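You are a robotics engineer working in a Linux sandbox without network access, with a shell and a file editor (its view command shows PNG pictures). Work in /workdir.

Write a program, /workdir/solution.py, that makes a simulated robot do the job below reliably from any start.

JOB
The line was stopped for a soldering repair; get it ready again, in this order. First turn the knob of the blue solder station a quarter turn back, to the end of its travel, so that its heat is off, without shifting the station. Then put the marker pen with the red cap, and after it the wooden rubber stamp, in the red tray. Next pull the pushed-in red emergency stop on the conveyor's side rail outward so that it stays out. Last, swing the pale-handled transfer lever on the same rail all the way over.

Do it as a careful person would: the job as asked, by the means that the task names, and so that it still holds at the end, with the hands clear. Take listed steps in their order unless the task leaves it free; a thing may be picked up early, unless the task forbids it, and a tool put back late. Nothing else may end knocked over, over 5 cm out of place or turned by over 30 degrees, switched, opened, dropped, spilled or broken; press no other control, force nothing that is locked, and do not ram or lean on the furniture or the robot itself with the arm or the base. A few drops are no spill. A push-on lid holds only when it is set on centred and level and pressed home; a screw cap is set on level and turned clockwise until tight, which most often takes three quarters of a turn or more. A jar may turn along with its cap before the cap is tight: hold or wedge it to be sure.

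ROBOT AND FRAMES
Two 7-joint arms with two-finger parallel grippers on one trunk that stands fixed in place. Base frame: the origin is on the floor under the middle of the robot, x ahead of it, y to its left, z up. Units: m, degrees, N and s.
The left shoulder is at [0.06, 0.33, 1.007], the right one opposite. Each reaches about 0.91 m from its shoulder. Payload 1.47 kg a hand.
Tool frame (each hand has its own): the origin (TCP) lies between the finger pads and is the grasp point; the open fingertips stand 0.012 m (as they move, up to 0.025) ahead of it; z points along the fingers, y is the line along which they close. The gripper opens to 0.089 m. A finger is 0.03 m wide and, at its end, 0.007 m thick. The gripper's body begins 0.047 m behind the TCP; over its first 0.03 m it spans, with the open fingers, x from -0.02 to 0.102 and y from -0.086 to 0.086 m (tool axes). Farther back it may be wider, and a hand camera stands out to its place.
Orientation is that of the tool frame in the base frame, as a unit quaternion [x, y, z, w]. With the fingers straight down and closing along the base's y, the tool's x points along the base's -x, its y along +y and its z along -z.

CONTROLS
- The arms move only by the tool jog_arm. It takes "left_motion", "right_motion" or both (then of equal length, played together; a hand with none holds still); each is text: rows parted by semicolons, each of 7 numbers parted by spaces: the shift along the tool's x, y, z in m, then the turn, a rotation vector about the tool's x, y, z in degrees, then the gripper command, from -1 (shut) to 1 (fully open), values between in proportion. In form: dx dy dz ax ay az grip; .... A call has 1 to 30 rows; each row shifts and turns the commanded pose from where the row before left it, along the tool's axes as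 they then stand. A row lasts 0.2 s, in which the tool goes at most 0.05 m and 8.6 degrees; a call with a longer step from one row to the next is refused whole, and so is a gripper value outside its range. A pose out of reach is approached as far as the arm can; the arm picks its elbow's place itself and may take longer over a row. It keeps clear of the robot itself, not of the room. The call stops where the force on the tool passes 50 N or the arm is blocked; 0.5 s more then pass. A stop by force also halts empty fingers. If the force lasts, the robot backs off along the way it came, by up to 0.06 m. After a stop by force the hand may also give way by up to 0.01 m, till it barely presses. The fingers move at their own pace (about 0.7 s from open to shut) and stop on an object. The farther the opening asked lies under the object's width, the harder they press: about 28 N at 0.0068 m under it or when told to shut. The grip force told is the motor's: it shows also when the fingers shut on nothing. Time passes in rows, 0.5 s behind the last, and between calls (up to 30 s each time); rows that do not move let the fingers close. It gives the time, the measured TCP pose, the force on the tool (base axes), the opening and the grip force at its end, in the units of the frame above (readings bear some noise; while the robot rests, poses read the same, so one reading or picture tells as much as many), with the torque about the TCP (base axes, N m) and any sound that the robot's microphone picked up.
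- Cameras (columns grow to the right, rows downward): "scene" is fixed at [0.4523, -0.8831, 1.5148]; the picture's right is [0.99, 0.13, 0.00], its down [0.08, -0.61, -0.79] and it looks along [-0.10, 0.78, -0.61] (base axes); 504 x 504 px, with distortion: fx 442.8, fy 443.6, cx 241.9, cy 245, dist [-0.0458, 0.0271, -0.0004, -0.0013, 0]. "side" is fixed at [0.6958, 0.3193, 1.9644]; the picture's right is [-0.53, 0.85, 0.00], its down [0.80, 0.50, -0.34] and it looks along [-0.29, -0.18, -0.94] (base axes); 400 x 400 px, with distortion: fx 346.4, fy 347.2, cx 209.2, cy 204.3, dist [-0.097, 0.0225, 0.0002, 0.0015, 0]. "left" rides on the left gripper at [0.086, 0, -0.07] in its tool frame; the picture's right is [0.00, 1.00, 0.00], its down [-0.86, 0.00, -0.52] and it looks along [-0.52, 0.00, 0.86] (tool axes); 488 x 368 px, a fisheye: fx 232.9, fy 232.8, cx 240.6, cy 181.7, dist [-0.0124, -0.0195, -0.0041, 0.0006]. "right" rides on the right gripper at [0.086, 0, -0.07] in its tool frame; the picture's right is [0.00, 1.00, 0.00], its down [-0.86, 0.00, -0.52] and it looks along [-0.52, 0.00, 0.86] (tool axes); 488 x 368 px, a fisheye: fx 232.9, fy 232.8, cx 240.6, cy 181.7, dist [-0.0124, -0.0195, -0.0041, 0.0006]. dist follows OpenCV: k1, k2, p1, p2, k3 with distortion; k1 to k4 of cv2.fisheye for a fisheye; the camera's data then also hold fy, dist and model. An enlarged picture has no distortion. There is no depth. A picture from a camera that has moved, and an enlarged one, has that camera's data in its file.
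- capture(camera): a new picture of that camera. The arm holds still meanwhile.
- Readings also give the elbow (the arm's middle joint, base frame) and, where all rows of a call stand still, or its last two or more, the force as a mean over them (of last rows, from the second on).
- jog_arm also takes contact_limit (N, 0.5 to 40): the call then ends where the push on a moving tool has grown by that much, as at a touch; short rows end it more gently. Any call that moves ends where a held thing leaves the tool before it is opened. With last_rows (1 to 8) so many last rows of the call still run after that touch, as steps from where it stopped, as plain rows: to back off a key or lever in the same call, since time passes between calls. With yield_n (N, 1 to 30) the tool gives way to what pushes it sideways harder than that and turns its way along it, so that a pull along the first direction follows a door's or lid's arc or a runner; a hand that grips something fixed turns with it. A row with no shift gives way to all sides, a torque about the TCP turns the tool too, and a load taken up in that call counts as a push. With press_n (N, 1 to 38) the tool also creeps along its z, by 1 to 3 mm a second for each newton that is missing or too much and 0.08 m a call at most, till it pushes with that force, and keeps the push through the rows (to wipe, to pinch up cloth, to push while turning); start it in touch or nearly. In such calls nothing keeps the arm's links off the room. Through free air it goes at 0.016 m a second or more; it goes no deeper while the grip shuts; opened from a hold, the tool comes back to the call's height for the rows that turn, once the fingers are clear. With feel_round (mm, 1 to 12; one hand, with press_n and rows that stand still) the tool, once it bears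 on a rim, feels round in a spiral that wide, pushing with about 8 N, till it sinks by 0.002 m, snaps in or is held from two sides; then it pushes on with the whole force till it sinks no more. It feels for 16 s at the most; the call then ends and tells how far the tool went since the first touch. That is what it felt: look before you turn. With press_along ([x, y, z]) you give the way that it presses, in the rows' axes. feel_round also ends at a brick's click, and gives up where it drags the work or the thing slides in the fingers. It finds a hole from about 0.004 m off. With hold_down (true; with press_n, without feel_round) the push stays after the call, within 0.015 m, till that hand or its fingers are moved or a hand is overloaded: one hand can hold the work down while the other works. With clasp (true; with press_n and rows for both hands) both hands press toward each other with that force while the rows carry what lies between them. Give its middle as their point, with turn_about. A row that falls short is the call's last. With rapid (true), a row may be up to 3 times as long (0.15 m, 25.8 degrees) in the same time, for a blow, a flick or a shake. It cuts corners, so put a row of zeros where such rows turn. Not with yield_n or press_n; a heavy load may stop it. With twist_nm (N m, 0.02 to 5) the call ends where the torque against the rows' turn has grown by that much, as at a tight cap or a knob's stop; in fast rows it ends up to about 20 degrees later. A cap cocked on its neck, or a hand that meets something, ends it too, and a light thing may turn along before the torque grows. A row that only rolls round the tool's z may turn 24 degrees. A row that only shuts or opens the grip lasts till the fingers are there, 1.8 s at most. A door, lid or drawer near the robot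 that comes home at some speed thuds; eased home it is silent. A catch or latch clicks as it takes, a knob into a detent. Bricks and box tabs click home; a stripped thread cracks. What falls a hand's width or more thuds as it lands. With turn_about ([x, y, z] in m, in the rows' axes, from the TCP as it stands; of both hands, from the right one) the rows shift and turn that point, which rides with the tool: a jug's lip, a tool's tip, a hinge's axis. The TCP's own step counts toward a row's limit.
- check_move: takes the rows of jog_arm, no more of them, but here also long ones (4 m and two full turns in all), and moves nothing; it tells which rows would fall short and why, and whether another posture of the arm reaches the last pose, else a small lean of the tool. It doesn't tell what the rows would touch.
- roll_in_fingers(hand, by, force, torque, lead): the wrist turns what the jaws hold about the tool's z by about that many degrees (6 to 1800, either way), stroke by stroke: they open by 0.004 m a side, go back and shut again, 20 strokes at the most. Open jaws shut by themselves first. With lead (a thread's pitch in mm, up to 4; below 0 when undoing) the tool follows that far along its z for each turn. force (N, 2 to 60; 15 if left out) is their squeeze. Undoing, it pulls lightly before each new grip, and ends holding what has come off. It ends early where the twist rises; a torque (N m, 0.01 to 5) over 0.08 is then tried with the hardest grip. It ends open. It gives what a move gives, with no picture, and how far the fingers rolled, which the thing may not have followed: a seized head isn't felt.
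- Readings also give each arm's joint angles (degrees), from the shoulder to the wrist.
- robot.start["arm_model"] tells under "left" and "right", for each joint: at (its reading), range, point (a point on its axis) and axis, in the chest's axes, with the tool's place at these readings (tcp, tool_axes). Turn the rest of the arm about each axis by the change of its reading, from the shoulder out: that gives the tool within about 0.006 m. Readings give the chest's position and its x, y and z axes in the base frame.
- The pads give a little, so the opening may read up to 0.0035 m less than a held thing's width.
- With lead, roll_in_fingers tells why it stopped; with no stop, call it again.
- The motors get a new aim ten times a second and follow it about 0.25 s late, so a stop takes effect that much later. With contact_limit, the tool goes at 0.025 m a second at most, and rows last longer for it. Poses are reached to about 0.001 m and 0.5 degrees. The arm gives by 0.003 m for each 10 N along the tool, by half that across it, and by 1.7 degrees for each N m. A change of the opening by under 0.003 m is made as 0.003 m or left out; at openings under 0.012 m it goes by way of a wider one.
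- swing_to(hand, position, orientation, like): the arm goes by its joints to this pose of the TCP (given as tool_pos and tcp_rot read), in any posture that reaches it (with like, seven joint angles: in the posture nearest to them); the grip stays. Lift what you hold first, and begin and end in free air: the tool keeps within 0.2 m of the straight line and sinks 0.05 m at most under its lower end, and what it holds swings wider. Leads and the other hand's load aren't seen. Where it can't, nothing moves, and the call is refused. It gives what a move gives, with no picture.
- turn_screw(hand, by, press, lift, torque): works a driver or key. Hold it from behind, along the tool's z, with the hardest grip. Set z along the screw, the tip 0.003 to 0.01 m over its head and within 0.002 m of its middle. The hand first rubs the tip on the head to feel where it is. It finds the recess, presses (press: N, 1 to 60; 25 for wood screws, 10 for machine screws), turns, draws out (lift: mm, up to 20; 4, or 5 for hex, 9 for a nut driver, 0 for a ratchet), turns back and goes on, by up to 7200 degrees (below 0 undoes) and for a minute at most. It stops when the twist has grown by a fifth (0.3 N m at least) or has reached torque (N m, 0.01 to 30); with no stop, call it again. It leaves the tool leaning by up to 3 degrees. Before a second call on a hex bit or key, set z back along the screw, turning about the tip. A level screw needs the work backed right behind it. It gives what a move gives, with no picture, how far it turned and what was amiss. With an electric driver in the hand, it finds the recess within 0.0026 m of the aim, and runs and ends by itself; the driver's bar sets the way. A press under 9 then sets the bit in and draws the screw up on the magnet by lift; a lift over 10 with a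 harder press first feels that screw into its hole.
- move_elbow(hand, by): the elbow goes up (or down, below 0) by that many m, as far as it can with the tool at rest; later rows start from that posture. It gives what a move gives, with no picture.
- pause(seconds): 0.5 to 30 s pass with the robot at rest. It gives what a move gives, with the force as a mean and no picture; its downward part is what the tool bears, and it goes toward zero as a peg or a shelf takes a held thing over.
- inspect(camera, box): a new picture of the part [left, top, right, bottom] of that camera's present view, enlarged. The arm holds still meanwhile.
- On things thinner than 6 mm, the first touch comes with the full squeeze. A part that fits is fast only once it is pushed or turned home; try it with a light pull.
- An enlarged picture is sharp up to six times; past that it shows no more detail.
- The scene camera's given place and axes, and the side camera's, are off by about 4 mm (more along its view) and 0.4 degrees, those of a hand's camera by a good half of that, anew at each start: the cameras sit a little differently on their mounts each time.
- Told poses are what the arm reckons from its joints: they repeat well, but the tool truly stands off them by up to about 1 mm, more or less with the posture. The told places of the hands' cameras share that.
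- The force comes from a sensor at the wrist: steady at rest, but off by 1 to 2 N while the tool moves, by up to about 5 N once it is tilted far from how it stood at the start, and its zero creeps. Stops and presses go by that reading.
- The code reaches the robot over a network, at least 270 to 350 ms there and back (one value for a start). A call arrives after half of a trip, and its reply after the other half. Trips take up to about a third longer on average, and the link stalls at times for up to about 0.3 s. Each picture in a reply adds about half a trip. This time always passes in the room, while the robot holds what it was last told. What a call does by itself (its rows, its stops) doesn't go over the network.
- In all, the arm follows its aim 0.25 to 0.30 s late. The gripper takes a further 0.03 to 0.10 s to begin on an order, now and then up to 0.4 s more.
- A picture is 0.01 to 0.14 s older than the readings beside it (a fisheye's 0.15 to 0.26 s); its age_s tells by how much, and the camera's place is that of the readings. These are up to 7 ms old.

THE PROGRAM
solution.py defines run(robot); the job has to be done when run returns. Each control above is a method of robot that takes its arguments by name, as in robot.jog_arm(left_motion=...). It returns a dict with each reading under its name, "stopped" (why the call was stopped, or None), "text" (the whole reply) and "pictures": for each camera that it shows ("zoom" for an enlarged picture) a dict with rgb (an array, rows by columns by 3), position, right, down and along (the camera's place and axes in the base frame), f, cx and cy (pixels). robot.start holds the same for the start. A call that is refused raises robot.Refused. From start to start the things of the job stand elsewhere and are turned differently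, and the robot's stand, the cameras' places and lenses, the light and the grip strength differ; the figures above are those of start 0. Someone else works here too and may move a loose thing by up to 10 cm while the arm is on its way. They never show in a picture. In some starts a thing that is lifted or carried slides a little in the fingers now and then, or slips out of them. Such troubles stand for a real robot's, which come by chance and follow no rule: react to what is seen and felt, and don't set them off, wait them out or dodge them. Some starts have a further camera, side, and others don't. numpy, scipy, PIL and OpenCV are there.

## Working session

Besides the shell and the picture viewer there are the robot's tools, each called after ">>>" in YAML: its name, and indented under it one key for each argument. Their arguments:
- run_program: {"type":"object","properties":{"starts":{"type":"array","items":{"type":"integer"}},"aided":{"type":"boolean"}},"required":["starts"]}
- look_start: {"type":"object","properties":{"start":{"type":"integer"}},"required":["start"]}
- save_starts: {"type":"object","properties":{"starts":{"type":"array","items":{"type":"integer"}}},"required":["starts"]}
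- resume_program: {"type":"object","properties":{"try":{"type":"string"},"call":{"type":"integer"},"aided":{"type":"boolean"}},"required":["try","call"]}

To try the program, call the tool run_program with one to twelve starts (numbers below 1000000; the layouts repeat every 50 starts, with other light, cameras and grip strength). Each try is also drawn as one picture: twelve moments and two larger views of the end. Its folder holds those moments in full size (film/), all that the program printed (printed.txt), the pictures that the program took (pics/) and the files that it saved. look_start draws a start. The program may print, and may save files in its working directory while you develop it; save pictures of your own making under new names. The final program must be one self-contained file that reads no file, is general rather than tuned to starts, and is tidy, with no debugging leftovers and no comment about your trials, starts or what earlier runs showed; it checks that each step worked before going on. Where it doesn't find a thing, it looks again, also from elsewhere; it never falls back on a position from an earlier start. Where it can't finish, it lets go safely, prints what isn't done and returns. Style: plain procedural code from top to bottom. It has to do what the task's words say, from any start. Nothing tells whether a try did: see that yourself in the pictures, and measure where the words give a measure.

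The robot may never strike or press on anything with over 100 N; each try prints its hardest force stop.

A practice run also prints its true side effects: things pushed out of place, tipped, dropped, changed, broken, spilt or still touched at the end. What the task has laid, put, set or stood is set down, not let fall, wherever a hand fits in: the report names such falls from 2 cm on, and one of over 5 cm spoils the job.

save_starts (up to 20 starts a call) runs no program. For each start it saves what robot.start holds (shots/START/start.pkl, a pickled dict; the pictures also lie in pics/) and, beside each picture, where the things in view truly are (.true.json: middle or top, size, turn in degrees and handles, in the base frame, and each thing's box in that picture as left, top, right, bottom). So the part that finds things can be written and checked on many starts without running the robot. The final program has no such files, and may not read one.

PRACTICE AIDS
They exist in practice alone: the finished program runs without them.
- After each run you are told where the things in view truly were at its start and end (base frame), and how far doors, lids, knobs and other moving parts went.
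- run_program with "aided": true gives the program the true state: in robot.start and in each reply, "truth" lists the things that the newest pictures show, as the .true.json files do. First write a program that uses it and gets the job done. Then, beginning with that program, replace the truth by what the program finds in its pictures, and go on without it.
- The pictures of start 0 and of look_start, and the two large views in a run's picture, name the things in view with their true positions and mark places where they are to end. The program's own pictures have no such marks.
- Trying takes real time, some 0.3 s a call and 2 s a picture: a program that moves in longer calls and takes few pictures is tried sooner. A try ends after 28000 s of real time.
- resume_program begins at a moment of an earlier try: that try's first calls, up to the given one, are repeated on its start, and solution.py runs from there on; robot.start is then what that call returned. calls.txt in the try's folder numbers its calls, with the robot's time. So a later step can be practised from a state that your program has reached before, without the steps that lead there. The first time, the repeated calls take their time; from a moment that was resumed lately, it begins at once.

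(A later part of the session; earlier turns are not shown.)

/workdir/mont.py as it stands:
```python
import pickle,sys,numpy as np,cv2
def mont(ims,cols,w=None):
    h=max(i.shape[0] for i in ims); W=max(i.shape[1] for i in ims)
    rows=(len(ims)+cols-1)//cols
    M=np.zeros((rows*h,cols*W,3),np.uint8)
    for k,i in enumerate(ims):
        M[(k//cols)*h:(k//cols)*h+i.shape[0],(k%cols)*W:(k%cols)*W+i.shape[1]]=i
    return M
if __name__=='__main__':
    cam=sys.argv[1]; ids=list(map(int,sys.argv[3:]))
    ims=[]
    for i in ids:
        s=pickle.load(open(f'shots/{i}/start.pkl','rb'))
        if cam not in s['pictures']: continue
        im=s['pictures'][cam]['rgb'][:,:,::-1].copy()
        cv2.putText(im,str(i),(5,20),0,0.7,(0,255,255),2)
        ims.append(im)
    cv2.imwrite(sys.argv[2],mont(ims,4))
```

```bash
cd /workdir && cat src/e_move.py src/f_tasks.py
```

```text
# ---------------------------------------------------------------- moving

def require(condition, trouble):
    if not condition:
        raise RuntimeError(trouble)


def pose_of(rig, hand):
    rotation = Rotation.from_quat(rig.readings[hand + "_tcp_rot"]).as_matrix()
    return np.array(rig.readings[hand + "_tool_pos"]), rotation


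def force_on(rig, hand):
    return np.array(rig.readings[hand + "_ft_force"])


def holds(rig, hand, width):
    return abs(rig.readings[hand + "_gripper_width"] - width) < 0.005


def settle(rig, hand, reply, goal):
    """Takes in a move's readings and tells whether the hand got to its goal."""
    rig.readings.update(reply)
    actual = pose_of(rig, hand)
    arrived = (not reply["stopped"] and length(turn_between(goal[1], actual[1])) < 3
               and length(goal[0] - actual[0]) < 0.0025 + 0.0004 * length(force_on(rig, hand)))
    rig.aim[hand] = goal if arrived else actual
    return arrived


def eased(steps):
    """Shares of a move, row by row, easing in and out and at no time faster than that many even steps."""
    times = np.linspace(0, 1, int(1.5 * steps) + 2)[1:]
    return times * times * (3 - 2 * times)


def glide(start, goal, step=0.04, spin=0.0):
    """Poses from start to goal, with spin degrees of the turn made about the vertical."""
    tilt = turn_between(turn(Z, spin) @ start[1], goal[1])
    return [(start[0] + share * (goal[0] - start[0]),
             Rotation.from_rotvec(share * tilt, degrees=True).as_matrix() @ turn(Z, share * spin) @ start[1])
            for share in eased(max(length(goal[0] - start[0]) / step, (abs(spin) + length(tilt)) / 8))]


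def follow(rig, hand, poses, **limits):
    """Moves a hand through the poses; tells whether it got to the last one."""
    grip = 2 * rig.opening[hand] / OPEN - 1
    for index in range(0, len(poses), 30):
        stretch, rows = poses[index:index + 30], []
        for first, second in zip([rig.aim[hand], *stretch], stretch):
            shift, rotation = relative(first, second)
            rows.append(" ".join(f"{value:.6f}" for value in (*shift, *turn_between(LEVEL, rotation), grip)))
        reply = rig.robot.jog_arm(**{hand + "_motion": ";".join(rows)}, **limits)
        if not settle(rig, hand, reply, stretch[-1]):
            return False
    return True


def go(rig, hand, goal, step=0.04, **limits):
    return follow(rig, hand, glide(rig.aim[hand], goal, step), **limits)


def reach(rig, hand, goal):
    """A move through free air that has to arrive."""
    require(go(rig, hand, goal) or go(rig, hand, goal, contact_limit=8), f"the {hand} arm can't get where it should")


def set_fingers(rig, hand, opening):
    rig.opening[hand] = opening
    follow(rig, hand, [rig.aim[hand]] * 2)


def withdraw(rig, hand, height):
    """Draws a hand back along its fingers till it is that high over the bench."""
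    position, rotation = rig.aim[hand]
    if position[2] < rig.bench + height - 0.005:
        reach(rig, hand, backed(rig.aim[hand], (position[2] - rig.bench - height) / rotation[2, 2]))


def swing(rig, hand, goal, posture=None):
    """Takes a hand to a pose high over the work, by default with the elbow up."""
    withdraw(rig, hand, 0.2)
    arm, twist = wound(hand, goal)
    posture = posture or [-arm if hand == "left" else arm, -10, 0, 120, 0, 85, -twist]
    reply = rig.robot.swing_to(hand=hand, position=goal[0].tolist(), like=[float(angle) for angle in posture],
                               orientation=Rotation.from_matrix(goal[1]).as_quat().tolist())
    if not settle(rig, hand, reply, goal):
        reach(rig, hand, goal)


def travel(rig, goal):
    """Takes the left hand and its load up, across and down, high enough to clear what is on the bench."""
    start, fingers, load = rig.aim["left"], finger_points(rig.opening["left"]), None
    if rig.load:
        load = rig.load.name
        fingers = np.vstack([fingers, inward(rig.load.grip, KINDS[load].points)])
    spin = sum(wound("left", goal)) - sum(wound("left", start))
    tallest = max(outward(rig.things[name], KINDS[name].points)[:, 2].max()
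                  for name in ("tray", *HANDLES) if name != load)
    for height in tallest + np.arange(0.02, 0.14, 0.015):
        first, last = (raised(pose, max(0, height - outward(pose, fingers)[:, 2].min())) for pose in (start, goal))
        across = glide(first, last, 0.035, spin)
        if all(clearance(rig, arm_points(pose, fingers), load) > 0.018 for pose in across):
            break
    return follow(rig, "left", glide(start, first, 0.03) + across + glide(last, goal, 0.03))


# ---------------------------------------------------------------- looking

def look(rig, hand, enlarged=False):
    """A new picture from a hand's camera, or an enlarged one of the middle of its view."""
    camera = rig.cameras[hand]
    if enlarged:
        box = [int(place) + side for side in (-70, 70) for place in camera.middle]
        picture = rig.robot.inspect(camera=hand, box=box)["pictures"]["zoom"]
    else:
        picture = rig.robot.capture(camera=hand)["pictures"][hand]
    return prepare(picture, pose_of(rig, hand), camera, rig.readings[hand + "_gripper_width"])


def survey(rig, hand, picture, lost=None):
    """Notes where the picture shows the things of that hand's work; gives the names of those seen.
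    A thing is sought near where it was; only if it is new or lost, also in the hand's whole field."""
    middle, half_width = FIELDS[hand]
    seen = []
    for name in KINDS:
        if (name in ON_BENCH) != (hand == "left") or (rig.load and name == rig.load.name):
            continue
        pose = spot(picture, name, rig, rig.things[name], 0.22) if name in rig.things else None
        if pose is None and (name == lost or name not in rig.things):
            pose = spot(picture, name, rig, (middle, LEVEL), half_width)
        if pose is not None:
            rig.things[name] = pose
            seen.append(name)
    return seen


def vantage(rig, hand, number):
    """One of a hand's high poses from which to look over its part of the room."""
    arm, distance, heading, pitch = VANTAGES[hand][number]
    position = SHOULDERS[hand] + distance * turn(Z, arm) @ X
    return np.array([*position[:2], rig.bench + 0.26]), facing(heading, pitch)


def find(rig, hand, name):
    """Looks for a thing from where the hand is and then from elsewhere; gives the picture that shows it."""
    for number in range(len(VANTAGES[hand]) + 1):
        if number:
            swing(rig, hand, vantage(rig, hand, number - 1))
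        picture = look(rig, hand)
        if name in survey(rig, hand, picture, name if number else None):
            return picture
    raise RuntimeError(f"the {name} is nowhere to be seen")


# ---------------------------------------------------------------- the heat knob

def knob_hand(foot, roll, back=0.0):
    """Tool pose that holds the knob from above, rolled clockwise about the knob's axis."""
    rolled = (foot[0], foot[1] @ turn(X, roll))
    return backed(chain(rolled, (np.array([-0.025, 0, 0.0143]), facing(180, -15))), back)


def knob_view(rig, foot, roll):
    reach(rig, "left", knob_hand(foot, roll, 0.05))
    return look(rig, "left", enlarged=True)


def study_knob(rig):
    """The knob's foot and its angle from off, measured in two close views."""
    for _ in range(4):
        foot = raised(rig.things["solder station"], KNOB_HEIGHT)
        swing(rig, "left", knob_hand(foot, 0, 0.17), KNOB_POSTURE)
        find(rig, "left", "solder station")
        foot = raised(rig.things["solder station"], KNOB_HEIGHT)
        if length(knob_hand(foot, 0, 0.17)[0] - rig.aim["left"][0]) > 0.03:
            continue
        pictures = [knob_view(rig, foot, roll) for roll in (-22, 22)]
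        foot = fit_knob(pictures, foot)
        angles = [pointer_angle(picture, foot) for picture in pictures] if foot else [None]
        if None not in angles and abs(angles[0] - angles[1]) < 8:
            return foot, np.mean(angles)
    raise RuntimeError("the knob can't be made out")


def turn_knob(rig, foot, amount):
    """Turns the knob anticlockwise in strokes, and ends with the fingers open round it."""
    strokes = int(np.ceil(amount / 48))
    half = amount / strokes / 2
    stroke = [knob_hand(foot, half * (1 - 2 * share)) for share in eased(2 * half / 6)]
    rig.opening["left"] = KNOB_WIDTH + 0.011
    reach(rig, "left", knob_hand(foot, half, 0.04))
    ready = go(rig, "left", knob_hand(foot, half), 0.006, contact_limit=4)
    for number in range(strokes):
        if not ready or (number and not follow(rig, "left", [*stroke[-2::-1], knob_hand(foot, half)])):
            return
        set_fingers(rig, "left", KNOB_WIDTH - 0.0055)
        ready = holds(rig, "left", KNOB_WIDTH) and follow(rig, "left", stroke)
        set_fingers(rig, "left", KNOB_WIDTH + 0.01)


def switch_heat_off(rig):
    for _ in range(3):
        foot, angle = study_knob(rig)
        rig.bench = foot[0][2] - KNOB_HEIGHT
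        if abs(angle) > KNOB_OFF:
            turn_knob(rig, foot, angle % 360 + 3)
            reach(rig, "left", backed(rig.aim["left"], 0.05))
            picture = look(rig, "left", enlarged=True)
            foot = fit_knob([picture], foot)
            angle = pointer_angle(picture, foot) if foot else None
        rig.opening["left"] = OPEN
        if angle is not None and abs(angle) <= KNOB_OFF:
            return
    raise RuntimeError("the knob doesn't go to its end")


# ---------------------------------------------------------------- the marker and the stamp

def choose(rig, name, ways):
    choice = plan(rig, name, ways)
    require(choice, f"the hand has no way to bring the {name} into the tray")
    return choice


def pick(rig, name):
    """Closes the left hand on a thing, looking again from over it and from close by; tells whether it holds it."""
    width = HANDLES[name][0]
    rig.opening["left"] = width + 0.024
    grip = choose(rig, name, grips(rig, name))[0]
    travel(rig, backed(chain(rig.things[name], grip), 0.13))
    find(rig, "left", name)
    grip = choose(rig, name, grips(rig, name))[0]
    if not travel(rig, backed(chain(rig.things[name], grip), 0.05)):
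        return False
    pose = confirm([look(rig, "left")], name, rig.things[name])
    if pose is None:
        return False
    rig.things[name], tool = pose, chain(pose, grip)
    way_in = glide(rig.aim["left"], backed(tool, 0.04), 0.008) + glide(backed(tool, 0.04), tool, 0.006)
    if not follow(rig, "left", way_in, contact_limit=4):
        if length(rig.aim["left"][0] - tool[0]) > 0.007:
            return False
        go(rig, "left", raised(rig.aim["left"], 0.002))
    set_fingers(rig, "left", 0)
    if holds(rig, "left", width):
        rig.load = SimpleNamespace(name=name, grip=relative(pose, rig.aim["left"]))
    return rig.load is not None


def lower(rig, tool):
    """Lowers the load till it rests; tells whether that is about where the tool pose has it."""
    if go(rig, "left", raised(tool, 0.008), 0.006, contact_limit=3):
        fingers = outward(tool, finger_points(HANDLES[rig.load.name][0] + 0.013))
        room = fingers[:, 2].min() - surface_under(rig, tool[0])
        go(rig, "left", raised(tool, -min(0.006, room)), 0.002, contact_limit=3)
    return rig.aim["left"][0][2] - tool[0][2] < 0.012


def let_go(rig, name):
    """Opens the left hand and draws it back to where it sees what it held."""
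    if rig.load:
        rig.things[name] = chain(rig.aim["left"], relative(rig.load.grip, (np.zeros(3), LEVEL)))
    rig.load = None
    if rig.opening["left"] < HANDLES[name][0]:
        set_fingers(rig, "left", HANDLES[name][0] + 0.013)
    withdraw(rig, "left", 0.15)


def deliver(rig, name):
    """Carries the load to the tray and lowers it onto the floor there, unless it slips out on the way."""
    width = HANDLES[name][0]
    for _ in range(5):
        tool = choose(rig, name, [(0, rig.load.grip)])[1]
        arrived = travel(rig, raised(tool, TRAY_RIM + 0.016))
        if not holds(rig, "left", width):
            return
        tray = confirm([look(rig, "left")], "tray", rig.things["tray"]) if arrived else None
        if tray is not None:
            tool, rig.things["tray"] = chain(tray, relative(rig.things["tray"], tool)), tray
            if lower(rig, tool) or not holds(rig, "left", width):
                return
        withdraw(rig, "left", 0.17)
        find(rig, "left", "tray")
    raise RuntimeError(f"the {name} can't be set down in the tray")


def lies_in_tray(rig, name):
    return in_tray(rig, outward(rig.things[name], KINDS[name].points))


def put_in_tray(rig, name):
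    for _ in range(7):
        if pick(rig, name):
            deliver(rig, name)
        let_go(rig, name)
        find(rig, "left", name)
        if lies_in_tray(rig, name):
            return
    raise RuntimeError(f"the {name} doesn't stay in the hand or in the tray")


def put_marker_in_tray(rig):
    swing(rig, "left", vantage(rig, "left", 0))
    seen = survey(rig, "left", look(rig, "left"))
    for name in ON_BENCH:
        if name not in seen and name not in rig.things:
            find(rig, "left", name)
    put_in_tray(rig, "marker")


def put_stamp_in_tray(rig):
    put_in_tray(rig, "stamp")
    swing(rig, "left", vantage(rig, "left", 2))


# ---------------------------------------------------------------- the emergency stop and the lever

def rail_of(rig):
    """Direction of the rail from the stop toward the bench."""
    along = rig.things["emergency stop"][1][:, 0]
    return along * np.sign(along[1])


def measure(rig, name, standoff):
    """Fixes a control's place by a far view and one from its standoff, where the hand stays; gives that view."""
    for number in range(len(VANTAGES["right"])):
        swing(rig, "right", vantage(rig, "right", number))
        far = find(rig, "right", name)
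        reach(rig, "right", standoff(rig))
        near = look(rig, "right")
        pose = confirm([far, near], name, rig.things[name], (0.003, 0.003, 0.004, 2))
        if pose is not None:
            rig.things[name] = pose
            return near
    raise RuntimeError(f"the {name} can't be made out")


def stop_hand(rig, depth):
    """Tool pose, leaning away from the lever, with the fingertips that deep under the top of the stop's cap."""
    rotation = facing(bearing(-rail_of(rig)), -25)
    lowest = (finger_points(STOP_WIDTH) @ rotation[2]).min()
    return rig.things["emergency stop"][0] - (depth + lowest) * Z, rotation


def stop_standoff(rig):
    return backed(stop_hand(rig, 0.015), 0.06)


def stop_height(rig, picture):
    pose = confirm([picture], "emergency stop", rig.things["emergency stop"], (0, 0, 0.004, 0))
    require(pose, "the emergency stop can't be made out")
    return pose[0][2]


def pull_stop(rig):
    rig.opening["right"] = STOP_WIDTH + 0.021
    pushed_in, out = stop_height(rig, measure(rig, "emergency stop", stop_standoff)), 0.0
    standoff = rig.aim["right"]
    for depth in (0.015, 0.012, 0.018, 0.009):
        tool = stop_hand(rig, depth - out)
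        reach(rig, "right", backed(tool, 0.04))
        if go(rig, "right", tool, 0.006, contact_limit=4):
            set_fingers(rig, "right", 0)
            if holds(rig, "right", STOP_WIDTH):
                go(rig, "right", raised(rig.aim["right"], STOP_TRAVEL + 0.003 - out), 0.003, contact_limit=15)
            set_fingers(rig, "right", STOP_WIDTH + 0.021)
        reach(rig, "right", standoff)
        out = stop_height(rig, look(rig, "right")) - pushed_in
        if out > STOP_TRAVEL - 0.002:
            return
    raise RuntimeError("the stop doesn't stay out")


def lever_at(rig, angle):
    """Pose of the lever when it is swung by an angle along the rail, away from the stop."""
    return rig.things["lever"][0], turn(np.cross(Z, rail_of(rig)), angle)


def lever_hand(rig, angle):
    """Tool pose that holds the end of the lever; the hand leans over with it, though not as far."""
    return outward(lever_at(rig, angle), LEVER_GRIP * Z), facing(bearing(-rail_of(rig)), 0.7 * angle)


def lever_standoff(rig):
    return backed(lever_hand(rig, 0), 0.09)


def lever_angle(rig, picture):
    """How far over the picture shows the lever."""
    views = views_of([picture], "lever", lever_at(rig, LEVER_THROW / 2))
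    angle = max(range(-4, LEVER_THROW + 8), key=lambda angle: gain(views, LEVER, lever_at(rig, angle)))
    require(likeness(views, LEVER, lever_at(rig, angle)) > LIKE_ENOUGH, "the lever can't be made out")
    return angle


def swing_lever(rig):
    rig.opening["right"], angle = LEVER_WIDTH + 0.03, 0
    measure(rig, "lever", lever_standoff)
    for _ in range(3):
        reach(rig, "right", backed(lever_hand(rig, angle), 0.045))
        if go(rig, "right", lever_hand(rig, angle), 0.006, contact_limit=4):
            set_fingers(rig, "right", 0)
            if holds(rig, "right", LEVER_WIDTH):
                rest = LEVER_THROW - angle
                follow(rig, "right", [lever_hand(rig, angle + share * rest) for share in eased(abs(rest) / 4)])
            set_fingers(rig, "right", LEVER_WIDTH + 0.03)
        withdraw(rig, "right", 0.17)
        angle = lever_angle(rig, look(rig, "right"))
        if angle > LEVER_THROW - 4:
            withdraw(rig, "right", 0.22)
            return
        reach(rig, "right", backed(lever_hand(rig, angle), 0.09))
    raise RuntimeError("the lever doesn't stay over")


# ---------------------------------------------------------------- the job

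def set_up(robot):
    """Reads the start: the hands, their cameras and what these already show."""
    rig = SimpleNamespace(robot=robot, readings=dict(robot.start), aim={}, opening={}, cameras={}, things={},
                          bench=BENCH_GUESS, load=None)
    for hand in SHOULDERS:
        rig.aim[hand], rig.opening[hand] = pose_of(rig, hand), OPEN
        picture = robot.start["pictures"].get(hand) or robot.capture(camera=hand)["pictures"][hand]
        rig.cameras[hand] = calibrate(picture, rig.aim[hand])
        survey(rig, hand, prepare(picture, rig.aim[hand], rig.cameras[hand], OPEN))
    return rig


def stand_down(rig):
    """Sets down what is held, opens the hands and draws them clear."""
    if rig.load:
        go(rig, "left", raised(rig.aim["left"], rig.bench + 0.02 - rig.aim["left"][0][2]), 0.004, contact_limit=3)
    for hand in SHOULDERS:
        set_fingers(rig, hand, min(OPEN, rig.readings[hand + "_gripper_width"] + 0.015))
        withdraw(rig, hand, 0.2)


def run(robot):
    steps = [("turn the heat off", switch_heat_off), ("put the marker in the tray", put_marker_in_tray),
             ("put the stamp in the tray", put_stamp_in_tray), ("pull the emergency stop out", pull_stop),
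             ("swing the lever over", swing_lever)]
    rig = set_up(robot)
    try:
        swing(rig, "right", vantage(rig, "right", 1))
        if "solder station" not in rig.things:
            find(rig, "left", "solder station")
        while steps:
            steps[0][1](rig)
            print("Done:", steps.pop(0)[0])
    except (RuntimeError, robot.Refused) as trouble:
        print(f"Stopped: {trouble}. Not done:", "; ".join(title for title, _ in steps))
        try:
            stand_down(rig)
        except (RuntimeError, robot.Refused) as hindrance:
            print(f"The hands could not be drawn clear: {hindrance}")
```

```bash
cd /workdir && cat debug_tail.py dev.py mk.sh mf.py; ls runs; ls runs/008_start5
```

```text
# ======== development logging only ========
import sys as _sys
np.set_printoptions(precision=4, suppress=True, linewidth=200)
_N = [0]
_TRUTH = {}
_NAMES = {"marker": "marker pen", "stamp": "rubber stamp", "tray": "red reject tray", "solder station": "solder station heat knob",
          "emergency stop": "emergency stop", "lever": "transfer lever"}


def _who():
    f, names = _sys._getframe(2), []
    while f and f.f_code.co_name != "run" and len(names) < 6:
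        if f.f_code.co_name not in ("follow", "go", "<listcomp>", "wrapped", "<genexpr>"):
            names.append(f.f_code.co_name)
        f = f.f_back
    return "<".join(names[:3])


def _truth(reply):
    for t in reply.get("truth", []):
        _TRUTH[t["name"]] = t


def _state():
    out = []
    for n, t in _TRUTH.items():
        key = (t.get("centre", t.get("top")), t.get("yaw"), t.get("tilt"), t.get("now"))
        if _TRUTH_OLD.get(n) != key:
            _TRUTH_OLD[n] = key
            out.append("%s=%s" % (n.split()[-1], [k for k in key if k is not None]))
    return (" TRUTH " + " ".join(out)) if out else ""


_TRUTH_OLD = {}


class _Spy:
    def __init__(self, robot):
        self._robot, self.start, self.Refused = robot, robot.start, robot.Refused
        _truth(robot.start)
        print(_state())

    def __getattr__(self, name):
        def call(**kw):
            _N[0] += 1
            try:
                r = getattr(self._robot, name)(**kw)
            except self.Refused as e:
                print(_N[0], name, "REFUSED", e, _who())
                raise
            _truth(r)
            h = kw.get("hand") or ("left" if "left_motion" in kw else "right" if "right_motion" in kw else None)
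            if h and h + "_tool_pos" in r:
                rows = len(kw.get(h + "_motion", "").split(";"))
                print("%3d t%5.1f %s %s r%d %s p%s F%s w%.4f J%s%s%s%s" % (
                    _N[0], r["time_s"], h[0], name[:5], rows, _who(), r[h + "_tool_pos"], r[h + "_ft_force"], r[h + "_gripper_width"],
                    [round(a) for a in r[h + "_joint angles"]], " STOPPED " + str(r["stopped"]) if r["stopped"] else "",
                    "".join(" " + l for l in r["text"].split("\n") if l.startswith("heard")), _state()))
            else:
                print("%3d %s %s%s" % (_N[0], name, _who(), _state()))
            return r
        return call


def _err(name, pose):
    t = _TRUTH.get(_NAMES[name])
    if pose is None:
        return "None"
    s = "%s yaw %.1f%s" % (pose[0], bearing(pose[1][:, 0]), "" if pose[1][2, 2] > 0.8 else " LYING")
    if t:
        s += " err %s" % ((pose[0] - np.array(t.get("pivot", t.get("centre", t.get("top")))))[:2] * 1000).round(1)
    return s


def _wrap(name, show):
    inner = globals()[name]

    def wrapped(*a, **k):
        r = inner(*a, **k)
        text = show(a, r)
        if text:
            print("      ", name, text)
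        return r
    globals()[name] = wrapped


_wrap("spot", lambda a, r: "%s %s%s" % (a[1], _err(a[1], r), "" if r is None else " like %.2f" % likeness(views_of([a[0]], a[1], r), KINDS[a[1]].parts, r)))
_wrap("confirm", lambda a, r: "%s %s%s" % (a[1], _err(a[1], r), " like %.2f" % likeness(views_of(a[0], a[1], r or a[2]), KINDS[a[1]].parts, r or a[2])))
_wrap("fit_knob", lambda a, r: _err("solder station", r))
_wrap("pointer_angle", lambda a, r: str(r))
_wrap("lever_angle", lambda a, r: str(r))
_wrap("settle", lambda a, r: "" if r else "NOT ARRIVED by %s %s" % ((a[0].aim[a[1]][0] - a[3][0]) * 1000, turn_between(a[3][1], a[0].aim[a[1]][1]).round(1)))
_wrap("plan", lambda a, r: "None" if r is None else "tilt %.0f twist %.0f at %s in tray %s" % (
    np.degrees(np.arccos(-r[1][1][2, 2])), wound("left", r[1])[1], r[1][0], inward(a[0].things["tray"], r[1][0])))


def _inhand(a, r):
    rig = a[0]
    if not rig.load or _NAMES[rig.load.name] not in _TRUTH:
        return ""
    t = _TRUTH[_NAMES[rig.load.name]]
    tool = pose_of(rig, "left")
    pose = chain(tool, relative(rig.load.grip, (np.zeros(3), LEVEL)))
    centre = outward(pose, 0.038 * Z * (rig.load.name == "stamp"))
    return "IN HAND off by (tool axes) %s yaw %.0f vs %s tilt %s" % (
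        ((np.array(t["centre"]) - centre) @ tool[1] * 1000).round(1), bearing(pose[1][:, 0]), t.get("yaw"), t.get("tilt"))


_wrap("look", _inhand)
_run = run


def run(robot):
    _run(_Spy(robot))
import glob,sys
src=''.join(open(f).read() for f in sorted(glob.glob('/workdir/src/[a-f]_*.py')))
exec(compile(src,'src','exec'))
import geo,pickle,time
from mont import mont
np.set_printoptions(precision=4,suppress=True,linewidth=170)
def showview(view,parts,pose,pic,scale=2,txt=''):
    o=(np.arange(view.size)-(view.size-1)/2)*view.step
    c,r=project(pic,view.centre+o[:,None,None]*X+o[None,:,None]*Y)
    im=cv2.remap(pic['rgb'],c.astype(np.float32),r.astype(np.float32),cv2.INTER_LINEAR)[:,:,::-1].copy()
    ev=cv2.cvtColor(((view.evidence[[p for p in parts if len(p)==2][-1][0]]+1)*127).astype(np.uint8),cv2.COLOR_GRAY2BGR)
    out=[]
    for a in (im,ev):
        a=cv2.resize(a,None,fx=scale,fy=scale,interpolation=cv2.INTER_NEAREST)
        if pose is not None:
            l=cv2.resize(paint(view,parts,pose),None,fx=scale,fy=scale,interpolation=cv2.INTER_NEAREST)
            for k in range(1,len(parts)+1):
                cs,_=cv2.findContours((l==k).astype(np.uint8),cv2.RETR_LIST,cv2.CHAIN_APPROX_NONE); cv2.drawContours(a,cs,-1,(0,255,0),1)
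        out.append(a)
    out=np.hstack(out); cv2.putText(out,txt,(3,12),0,0.42,(0,255,255),1)
    return out
def tool(s,h): return np.array(s[h+'_tool_pos']),Rotation.from_quat(s[h+'_tcp_rot']).as_matrix()
_c={}
def cal(i,h):
    if (i,h) not in _c: s=geo.start(i); _c[i,h]=calibrate(s['pictures'][h],tool(s,h))
    return _c[i,h]
def startpic(i,h):
    s=geo.start(i); return prepare(s['pictures'][h],tool(s,h),cal(i,h),OPEN)
def toolof(pic):
    A=np.array([pic['right'],pic['down'],pic['along']]); B=np.array([[0,1,0],[-0.855,0,-0.518],[-0.518,0,0.855]])
    return (None,A.T@B)
def runcal(run,h):
    if (run,h) not in _c:
        p=geo.loadpic(glob.glob(f'runs/{run}*/pics/000_{h}.png')[0]); R=toolof(p)[1]
        _c[run,h]=calibrate(p,(p['position']-R@CAM,R))
    return _c[run,h]
def _cam():
    s=geo.start(1);p,R=tool(s,'left'); return R.T@(s['pictures']['left']['position']-p)
CAM=_cam()
import re,os
def runinfo(run):
    """picture number -> (call number, opening at that time, log line)"""
    d=glob.glob(f'runs/{run}*')[0]
    ns=sorted({int(os.path.basename(f)[:3]) for f in glob.glob(d+'/pics/*.png')})[1:]
    w={'l':OPEN,'r':OPEN}; out={0:(0,dict(w))}
    for l in open(d+'/printed.txt'):
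        m=re.match(r'\s*(\d+) t\s*[\d.]+ ([lr]) .* w(0\.\d+) ',l)
        if m: w[m[2]]=float(m[3])
        m=re.match(r'\s*(\d+) (capture|inspect) ',l)
        if m and ns: out[ns.pop(0)]=(int(m[1]),dict(w))
    return out
def runpic(run,n,h):
    p=geo.loadpic(glob.glob(f'runs/{run}*/pics/{n:03d}_{h if n==0 else "*"}.png')[0]); R=toolof(p)[1]
    return prepare(p,(p['position']-R@CAM,R),runcal(run,h),runinfo(run).get(n,(0,{'l':OPEN,'r':OPEN}))[1][h[0]])
def callpic(run,call,h):
    return runpic(run,[n for n,v in runinfo(run).items() if v[0]==call][0],h)
def truepose(T,name):
    if name=='solder station': return np.array(T['solder station heat knob']['pivot'])-0.028*Z,np.eye(3)
    if name=='tray': t=T['red reject tray']; return np.array([*t.get('top',t.get('centre'))[:2],0.765]),turn(Z,t['yaw'])
    if name=='marker': t=T['marker pen']; return np.array(t['centre']),turn(Z,t['yaw'])
    if name=='stamp': t=T['rubber stamp']; return np.array([*t['centre'][:2],0.765]),turn(Z,t['yaw'])
    if name=='emergency stop': return np.array(T[name]['centre'])+0.011*Z,turn(Z,90)
    if name=='lever': return np.array(T['transfer lever']['pivot']),np.eye(3)
#!/bin/sh
cd /workdir
cat src/*.py > solution.py
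[ "$1" = final ] || cat debug_tail.py >> solution.py
python -c "import ast;ast.parse(open('solution.py').read())" && wc -l solution.py
import sys,cv2
from mont import mont
out=sys.argv[1]; cols=int(sys.argv[2]); sc=float(sys.argv[3])
ims=[]
for f in sys.argv[4:]:
    im=cv2.resize(cv2.imread(f),None,fx=sc,fy=sc,interpolation=cv2.INTER_CUBIC if sc>1 else cv2.INTER_AREA)
    cv2.putText(im,f.split('/')[1][-9:]+' '+f.split('/')[-1][:-4],(4,14),0,0.45,(0,255,255),1)
    ims.append(im)
cv2.imwrite(out,mont(ims,cols))
002_start0
003_start0
004_start6
005_start0
006_start0
006_start4
007_start0
007_start4
007_start6
008_start1
008_start2
008_start3
008_start5
008_start7
008_start8
calls.txt
film
film.png
pics
printed.txt
solution.py
```

```bash
cd /workdir && cut -c1-230 runs/008_start5/printed.txt
```

```text
 TRUTH knob=[[0.38, 0.528, 0.793], 90.0] pen=[[0.46, 0.165, 0.774], -6.0, 0] tray=[[0.668, 0.093, 0.79], 155.0, 0] stamp=[[0.5, 0.053, 0.803], 60.0, 0] stop=[[0.25, -0.43, 0.774], 0.012] lever=[[0.238, -0.21, 0.822], 0.0] station=
       spot solder station [0.389 0.531 0.765] yaw 0.0 err [-0.  3.] like 0.87
       spot tray [0.6674 0.0934 0.765 ] yaw -25.0 err [-0.6  0.4] like 0.99
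       spot marker [0.4606 0.1663 0.774 ] yaw -7.5 err [0.6 1.3] like 0.88
       spot stamp [0.4983 0.0548 0.765 ] yaw 62.5 err [-1.7  1.8] like 0.93
       spot emergency stop [ 0.249  -0.4317  0.785 ] yaw 88.5 err [-1.  -1.7] like 0.98
       spot lever None
  1 t  5.8 r swing r1 swing p[0.3307, -0.5196, 1.0247] F[0.0, -0.2, 0.1] w0.0887 J[-36, -29, 1, 135, 0, 74, 55]
  2 t 11.9 l swing r1 swing<study_knob<switch_heat_off p[0.3195, 0.5312, 0.9711] F[0.2, -0.1, 0.1] w0.0887 J[84, 52, -139, 149, 47, 74, 101] TRUTH tray=[[0.668, 0.093, 0.769], 155.0] fan=[[0.52, 0.87, 0.843], 110.0, 0] impeller=[[
  3 capture look<find<study_knob
       spot solder station [0.3886 0.5271 0.765 ] yaw 0.5 err [-0.4 -0.9] like 0.82
       spot tray [0.6642 0.095  0.765 ] yaw -26.5 err [-3.8  2. ] like 0.98
       spot marker [0.4599 0.1698 0.774 ] yaw -8.0 err [-0.1  4.8] like 0.89
       spot stamp None
  4 t 14.3 l jog_a r5 reach<knob_view<study_knob p[0.3502, 0.5504, 0.8507] F[0.3, -0.3, 0.1] w0.0887 J[64, 9, -115, 143, 41, 57, 104]
  5 inspect look<knob_view<study_knob
  6 t 17.4 l jog_a r9 reach<knob_view<study_knob p[0.3504, 0.5031, 0.8508] F[-0.2, 0.3, -0.3] w0.0887 J[100, 52, -106, 166, 73, 31, 107]
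  7 inspect look<knob_view<study_knob
       fit_knob [0.3896 0.5281 0.7935] yaw 0.5 err [0.6 0.1]
       pointer_angle 91.02947597745018
       pointer_angle 89.14078028554879
  8 t 19.5 l jog_a r1 reach<turn_knob<switch_heat_off p[0.354, 0.5061, 0.8422] F[-0.1, 0.3, -0.5] w0.0368 J[98, 49, -102, 166, 76, 26, 105]
  9 t 22.6 l jog_a r11 turn_knob<switch_heat_off p[0.3642, 0.522, 0.8063] F[-0.1, 0.2, -0.2] w0.0368 J[81, 41, -86, 160, 92, 18, 90]
 10 t 24.1 l jog_a r2 set_fingers<turn_knob<switch_heat_off p[0.3642, 0.5219, 0.8063] F[-0.3, -0.2, -0.1] w0.0252 J[81, 41, -86, 160, 91, 18, 90] TRUTH knob=[[0.38, 0.528, 0.793], 90.2]
 11 t 27.3 l jog_a r12 turn_knob<switch_heat_off p[0.3638, 0.5336, 0.8065] F[-2.1, 1.2, 0.3] w0.0252 J[33, 18, -80, 143, 56, 58, 95] TRUTH knob=[[0.38, 0.528, 0.793], 43.8]
 12 t 28.7 l jog_a r2 set_fingers<turn_knob<switch_heat_off p[0.3641, 0.5334, 0.807] F[0.3, -0.3, 0.3] w0.0357 J[33, 18, -80, 143, 56, 58, 95]
 13 t 31.9 l jog_a r12 turn_knob<switch_heat_off p[0.3641, 0.5222, 0.8066] F[0.0, 0.2, -0.5] w0.0357 J[80, 34, -86, 160, 88, 12, 91]
 14 t 33.6 l jog_a r2 set_fingers<turn_knob<switch_heat_off p[0.3644, 0.5222, 0.8065] F[-0.1, -0.1, -0.5] w0.0252 J[80, 34, -86, 160, 88, 12, 91] TRUTH knob=[[0.38, 0.528, 0.793], 44.0]
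 15 t 36.8 l jog_a r12 turn_knob<switch_heat_off p[0.3641, 0.5337, 0.8065] F[-2.7, 0.8, 0.8] w0.0252 J[29, 13, -76, 143, 51, 54, 98] TRUTH knob=[[0.38, 0.528, 0.793], -0.0]
 16 t 38.3 l jog_a r2 set_fingers<turn_knob<switch_heat_off p[0.3646, 0.5328, 0.8062] F[0.2, -0.4, 0.4] w0.0357 J[29, 13, -76, 143, 52, 54, 98]
 17 t 39.6 l jog_a r2 reach<switch_heat_off p[0.3512, 0.5526, 0.8512] F[0.5, -0.4, 0.1] w0.0357 J[49, 14, -102, 141, 46, 62, 100]
 18 inspect look<switch_heat_off
       fit_knob [0.3904 0.5276 0.7928] yaw 0.5 err [ 1.4 -0.4]
       pointer_angle -0.44857218036687413
Done: turn the heat off
 19 t 41.9 l jog_a r5 reach<withdraw<swing p[0.3178, 0.6015, 0.966] F[0.5, -0.3, 0.2] w0.0884 J[52, 21, -119, 127, 40, 85, 100]
 20 t 46.1 l swing r1 swing<put_marker_in_tray p[0.5237, 0.2058, 1.0256] F[0.2, 0.1, -0.2] w0.0884 J[-30, -26, 42, 137, 31, 35, -22] TRUTH tray=[[0.668, 0.093, 0.79], 155.0, 0]
 21 capture look<put_marker_in_tray
       spot solder station None
       spot tray [0.6728 0.0917 0.7655] yaw -25.0 err [ 4.8 -1.3] like 1.00
       spot marker [0.4625 0.167  0.7745] yaw -7.0 err [2.5 2. ] like 0.89
       spot stamp [0.5022 0.0537 0.7655] yaw 60.0 err [2.2 0.7] like 0.93
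       plan tilt 0 twist 17 at [0.6678 0.0812 0.796 ] in tray [-0.0001 -0.0116  0.0305]
 22 t 50.5 l jog_a r10 travel<pick<put_in_tray p[0.4619, 0.167, 0.9229] F[0.0, 0.1, 0.0] w0.0409 J[-41, -8, 61, 129, 9, 55, 8]
 23 capture look<find<pick
       spot solder station [0.3932 0.5335 0.7655] yaw 0.0 err [4.2 5.5] like 0.86
       spot tray None
       spot marker [0.4603 0.1673 0.7745] yaw -7.0 err [0.3 2.3] like 0.90
       spot stamp [0.5006 0.0522 0.7655] yaw 63.0 err [ 0.6 -0.8] like 0.93
       plan tilt 0 twist 17 at [0.6678 0.0812 0.796 ] in tray [-0.0001 -0.0116  0.0305]
 24 t 53.8 l jog_a r6 travel<pick<put_in_tray p[0.4604, 0.167, 0.8423] F[0.0, -0.1, -0.2] w0.0409 J[-42, 9, 64, 135, -12, 42, 24]
 25 capture look<pick<put_in_tray
       confirm marker [0.4604 0.1671 0.7745] yaw -7.0 err [0.4 2.1] like 0.88
 26 t 57.7 l jog_a r13 pick<put_in_tray<put_marker_in_tray p[0.4605, 0.167, 0.7916] F[-0.1, 0.1, 0.0] w0.0409 J[-32, 19, 54, 136, -26, 36, 34]
 27 t 59.4 l jog_a r2 set_fingers<pick<put_in_tray p[0.4605, 0.167, 0.7917] F[-0.2, 0.1, -0.1] w0.0168 J[-32, 18, 54, 136, -26, 36, 34] TRUTH pen=[[0.46, 0.166, 0.774], -7.0, 1]
       plan tilt 0 twist 17 at [0.6678 0.0812 0.796 ] in tray [-0.0001 -0.0116  0.0305]
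 28 t 63.7 l jog_a r17 travel<deliver<put_in_tray p[0.6681, 0.0809, 0.8617] F[-0.2, 0.0, -0.2] w0.0165 J[-5, 52, 44, 71, -35, 71, 35] TRUTH pen=[[0.668, 0.08, 0.842], -5.0, 0]
 29 capture look<deliver<put_in_tray
       look IN HAND off by (tool axes) [-0.1  0.9  2.2] yaw -5 vs -5.0 tilt 0
       confirm tray [0.6687 0.0936 0.7655] yaw -24.6 err [0.7 0.6] like 0.91
 30 t 68.1 l jog_a r15 lower<deliver<put_in_tray p[0.6639, 0.0825, 0.8041] F[0.0, -0.1, -0.1] w0.0165 J[-5, 54, 42, 76, -37, 64, 36] TRUTH pen=[[0.663, 0.081, 0.785], -5.0, 0]
 31 t 70.5 l jog_a r8 lower<deliver<put_in_tray p[0.6643, 0.0822, 0.7975] F[0.1, 0.3, 0.5] w0.0165 J[-5, 55, 41, 76, -37, 63, 36] STOPPED stopped in row 8 (left hand): the force on the tool changed by as much as was asked; the com
       settle NOT ARRIVED by [ 0.5466 -0.8522  3.3283] [-0.  -0.2 -0.2]
 32 t 71.9 l jog_a r2 set_fingers<let_go<put_in_tray p[0.6638, 0.083, 0.7975] F[0.2, -0.1, -0.2] w0.0296 J[-5, 55, 41, 76, -37, 63, 36]
 33 t 73.8 l jog_a r5 reach<withdraw<let_go p[0.6633, 0.0822, 0.9156] F[0.1, 0.0, -0.2] w0.0296 J[-4, 47, 43, 68, -31, 76, 33]
 34 capture look<find<put_in_tray
       spot solder station [0.3879 0.5308 0.7655] yaw 4.5 err [-1.1  2.8] like 0.74
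       spot tray [0.6693 0.0939 0.7655] yaw -25.0 err [1.3 0.9] like 0.96
       spot marker [0.6643 0.083  0.7785] yaw -5.0 err [0.3 2. ] like 0.94
       spot stamp None
Done: put the marker in the tray
       plan tilt 0 twist 84 at [0.6341 0.1368 0.8335] in tray [-0.05   0.024  0.068]
 35 t 77.5 l jog_a r10 travel<pick<put_in_tray p[0.501, 0.0522, 0.9599] F[0.0, 0.1, -0.1] w0.0545 J[-24, 21, 64, 104, -20, 68, 20]
 36 capture look<find<pick
       spot solder station [0.3899 0.5328 0.7655] yaw 1.0 err [0.9 4.8] like 0.83
       spot tray [0.6686 0.0959 0.7655] yaw -25.0 err [0.6 2.9] like 0.94
       spot marker [0.625  0.0863 0.7785] yaw 175.5 err [-39.    5.3] like 0.97
       spot stamp [0.5004 0.0548 0.7655] yaw 60.0 err [0.4 1.8] like 0.87
       plan tilt 0 twist 83 at [0.6334 0.1388 0.8335] in tray [-0.05   0.024  0.068]
 37 t 80.7 l jog_a r6 travel<pick<put_in_tray p[0.5001, 0.0549, 0.8799] F[-0.1, 0.0, -0.2] w0.0545 J[-20, 26, 58, 112, -27, 57, 21]
 38 capture look<pick<put_in_tray
       confirm stamp [0.4987 0.0546 0.7655] yaw 62.0 err [-1.3  1.6] like 0.87
 39 t 84.6 l jog_a r13 pick<put_in_tray<put_stamp_in_tray p[0.4982, 0.0547, 0.8301] F[0.0, 0.1, 0.0] w0.0545 J[-17, 31, 54, 114, -33, 51, 27]
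 40 t 86.3 l jog_a r2 set_fingers<pick<put_in_tray p[0.4982, 0.0547, 0.8302] F[0.0, 0.0, 0.1] w0.0316 J[-17, 31, 54, 114, -33, 51, 27]
       plan tilt 0 twist 83 at [0.6334 0.1388 0.8335] in tray [-0.05   0.024  0.068]
 41 t 91.8 l jog_a r23 travel<deliver<put_in_tray p[0.6332, 0.1392, 0.8998] F[-0.1, -0.1, -0.5] w0.0316 J[-8, 34, 35, 88, -21, 65, 96] TRUTH stamp=[[0.634, 0.141, 0.873], 153.0, 0]
 42 capture look<deliver<put_in_tray
       look IN HAND off by (tool axes) [2.  0.1 0.8] yaw 155 vs 153.0 tilt 0
       confirm tray [0.6691 0.0929 0.7655] yaw -24.8 err [ 1.1 -0.1] like 0.77
 43 t 96.2 l jog_a r15 lower<deliver<put_in_tray p[0.6333, 0.1363, 0.8411] F[0.0, -0.1, -0.5] w0.0316 J[-7, 38, 32, 91, -23, 58, 98] TRUTH stamp=[[0.634, 0.139, 0.814], 154.0, 0]
 44 t 98.7 l jog_a r11 lower<deliver<put_in_tray p[0.634, 0.1362, 0.8343] F[-0.1, 0.1, 0.4] w0.0316 J[-7, 39, 32, 91, -23, 57, 98] STOPPED stopped in row 9 (left hand): the force on the tool changed by as much as was asked; the co
       settle NOT ARRIVED by [0.2379 0.5229 6.8   ] [-0.1  0.1  0.4]
 45 t100.1 l jog_a r2 set_fingers<let_go<put_in_tray p[0.634, 0.1362, 0.8343] F[0.0, 0.2, 0.0] w0.0435 J[-6, 39, 32, 91, -23, 57, 98] TRUTH stamp=[[0.635, 0.138, 0.807], 154.0, 0]
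 46 t101.8 l jog_a r4 reach<withdraw<let_go p[0.6342, 0.1365, 0.9154] F[-0.1, -0.3, -0.2] w0.0441 J[-7, 33, 33, 86, -19, 67, 95]
 47 capture look<find<put_in_tray
       spot solder station None
       spot tray [0.6689 0.0923 0.7655] yaw -25.0 err [ 0.9 -0.7] like 0.89
       spot marker [0.624  0.0829 0.7785] yaw -178.5 err [-40.    1.9] like 0.74
       spot stamp [0.6335 0.1371 0.7695] yaw 153.5 err [-1.5 -0.9] like 0.88
 48 t104.2 l jog_a r2 reach<withdraw<swing p[0.6342, 0.1365, 0.9644] F[-0.1, 0.0, -0.4] w0.0435 J[-6, 31, 34, 80, -17, 74, 94]
 49 t107.0 l swing r1 swing<put_stamp_in_tray p[0.5906, 0.4726, 1.0249] F[0.1, 0.1, -0.1] w0.0435 J[-17, 2, 2, 109, 0, 54, 0] TRUTH tray=[[0.668, 0.093, 0.769], 155.0]
Done: put the stamp in the tray
 50 t108.7 r swing r1 swing<measure<pull_stop p[0.3297, -0.3299, 1.0254] F[-0.5, -0.4, -0.2] w0.0887 J[-1, -42, 1, 143, 0, 79, 90]
 51 capture look<find<measure
       spot emergency stop [ 0.2519 -0.4305  0.7855] yaw 88.5 err [ 1.9 -0.5] like 0.98
       spot lever [ 0.2405 -0.2109  0.7005] yaw 14.0 err [ 2.5 -0.9] like 0.83
 52 t111.9 r jog_a r9 reach<measure<pull_stop p[0.2511, -0.4561, 0.8511] F[-0.6, -0.5, -0.1] w0.0748 J[-9, -30, -41, 160, -1, 61, 48]
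 53 capture look<measure<pull_stop
       confirm emergency stop [ 0.2519 -0.4302  0.7855] yaw 89.1 err [ 1.9 -0.2] like 0.96
       confirm emergency stop [ 0.2519 -0.4302  0.7855] yaw 89.1 err [ 1.9 -0.2] like 0.96
 54 t113.4 r jog_a r1 reach<pull_stop p[0.2518, -0.4467, 0.8326] F[-0.6, -0.4, -0.4] w0.0748 J[-8, -28, -42, 162, 0, 56, 47]
 55 t116.5 r jog_a r11 pull_stop p[0.2516, -0.4303, 0.7965] F[-0.6, -0.4, -0.2] w0.0748 J[-4, -22, -44, 166, 4, 47, 44]
 56 t118.1 r jog_a r2 set_fingers<pull_stop p[0.25, -0.4304, 0.7965] F[-5.6, -4.0, 1.1] w0.0545 J[-4, -22, -44, 166, 4, 48, 44]
 57 t120.6 r jog_a r8 pull_stop p[0.2498, -0.4302, 0.8089] F[-6.3, -5.2, -5.9] w0.0539 J[-6, -25, -42, 166, 2, 51, 46] heard: click TRUTH stop=[[0.25, -0.43, 0.786], -0.0]
 58 t122.8 r jog_a r2 set_fingers<pull_stop p[0.2498, -0.4302, 0.8089] F[-0.5, -0.5, -0.5] w0.0745 J[-6, -25, -42, 166, 2, 51, 46]
       settle NOT ARRIVED by [-2.0773 -0.0327 -2.8519] [0.  0.  0.7]
 59 t124.1 r jog_a r2 reach<pull_stop p[0.2527, -0.4558, 0.8544] F[-0.5, -0.4, -0.4] w0.0745 J[-10, -30, -40, 160, 0, 61, 49]
       settle NOT ARRIVED by [1.4865 0.0908 3.2696] [-0.3 -0.1 -0.6]
 60 t125.1 r jog_a r1 reach<pull_stop p[0.2512, -0.4558, 0.8511] F[-0.5, -0.5, -0.2] w0.0745 J[-10, -29, -40, 160, 0, 61, 48]
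 61 capture look<pull_stop
       confirm emergency stop [ 0.2519 -0.4302  0.7973] yaw 89.1 err [ 1.9 -0.2] like 0.96
Done: pull the emergency stop out
 62 t127.4 r jog_a r5 reach<withdraw<swing p[0.25, -0.5096, 0.9649] F[-0.4, -0.3, -0.6] w0.0583 J[-11, -32, -39, 140, -1, 83, 49]
 63 t129.2 r swing r1 swing<measure<swing_lever p[0.3299, -0.3291, 1.0262] F[-0.8, -0.6, -0.3] w0.0583 J[-1, -42, 1, 143, 1, 79, 89]
 64 capture look<find<measure
       spot emergency stop [ 0.2482 -0.4332  0.7855] yaw 90.0 err [-1.8 -3.2] like 1.00
       spot lever [ 0.0219 -0.3597  0.7005] yaw 0.0 err [-216.1 -149.7] like 0.55
 65 t131.8 r jog_a r12 reach<measure<swing_lever p[0.1909, -0.3434, 0.9946] F[-0.4, -0.6, -0.3] w0.0583 J[-2, -78, -2, 160, -2, 97, 87]
       settle NOT ARRIVED by [169.0039  16.2982  36.1   ] [ 0.  -0.2  0.1]
 66 t132.8 r jog_a r7 reach<measure<swing_lever p[0.1913, -0.3434, 0.995] F[-0.3, -0.5, -0.4] w0.0583 J[-2, -77, -2, 160, -2, 97, 87]
       settle NOT ARRIVED by [169.4039  16.2982  36.5   ] [-0.2 -0.   0.1]
Stopped: the right arm can't get where it should. Not done: swing the lever over
 67 t134.2 l jog_a r2 set_fingers<stand_down p[0.591, 0.4724, 1.0256] F[0.1, 0.2, -0.4] w0.0589 J[-17, 3, 2, 109, 0, 54, 0]
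 68 t135.7 r jog_a r2 set_fingers<stand_down p[0.1915, -0.3431, 0.9949] F[-0.3, -0.6, -0.3] w0.0737 J[-2, -77, -2, 160, -2, 97, 87]
```

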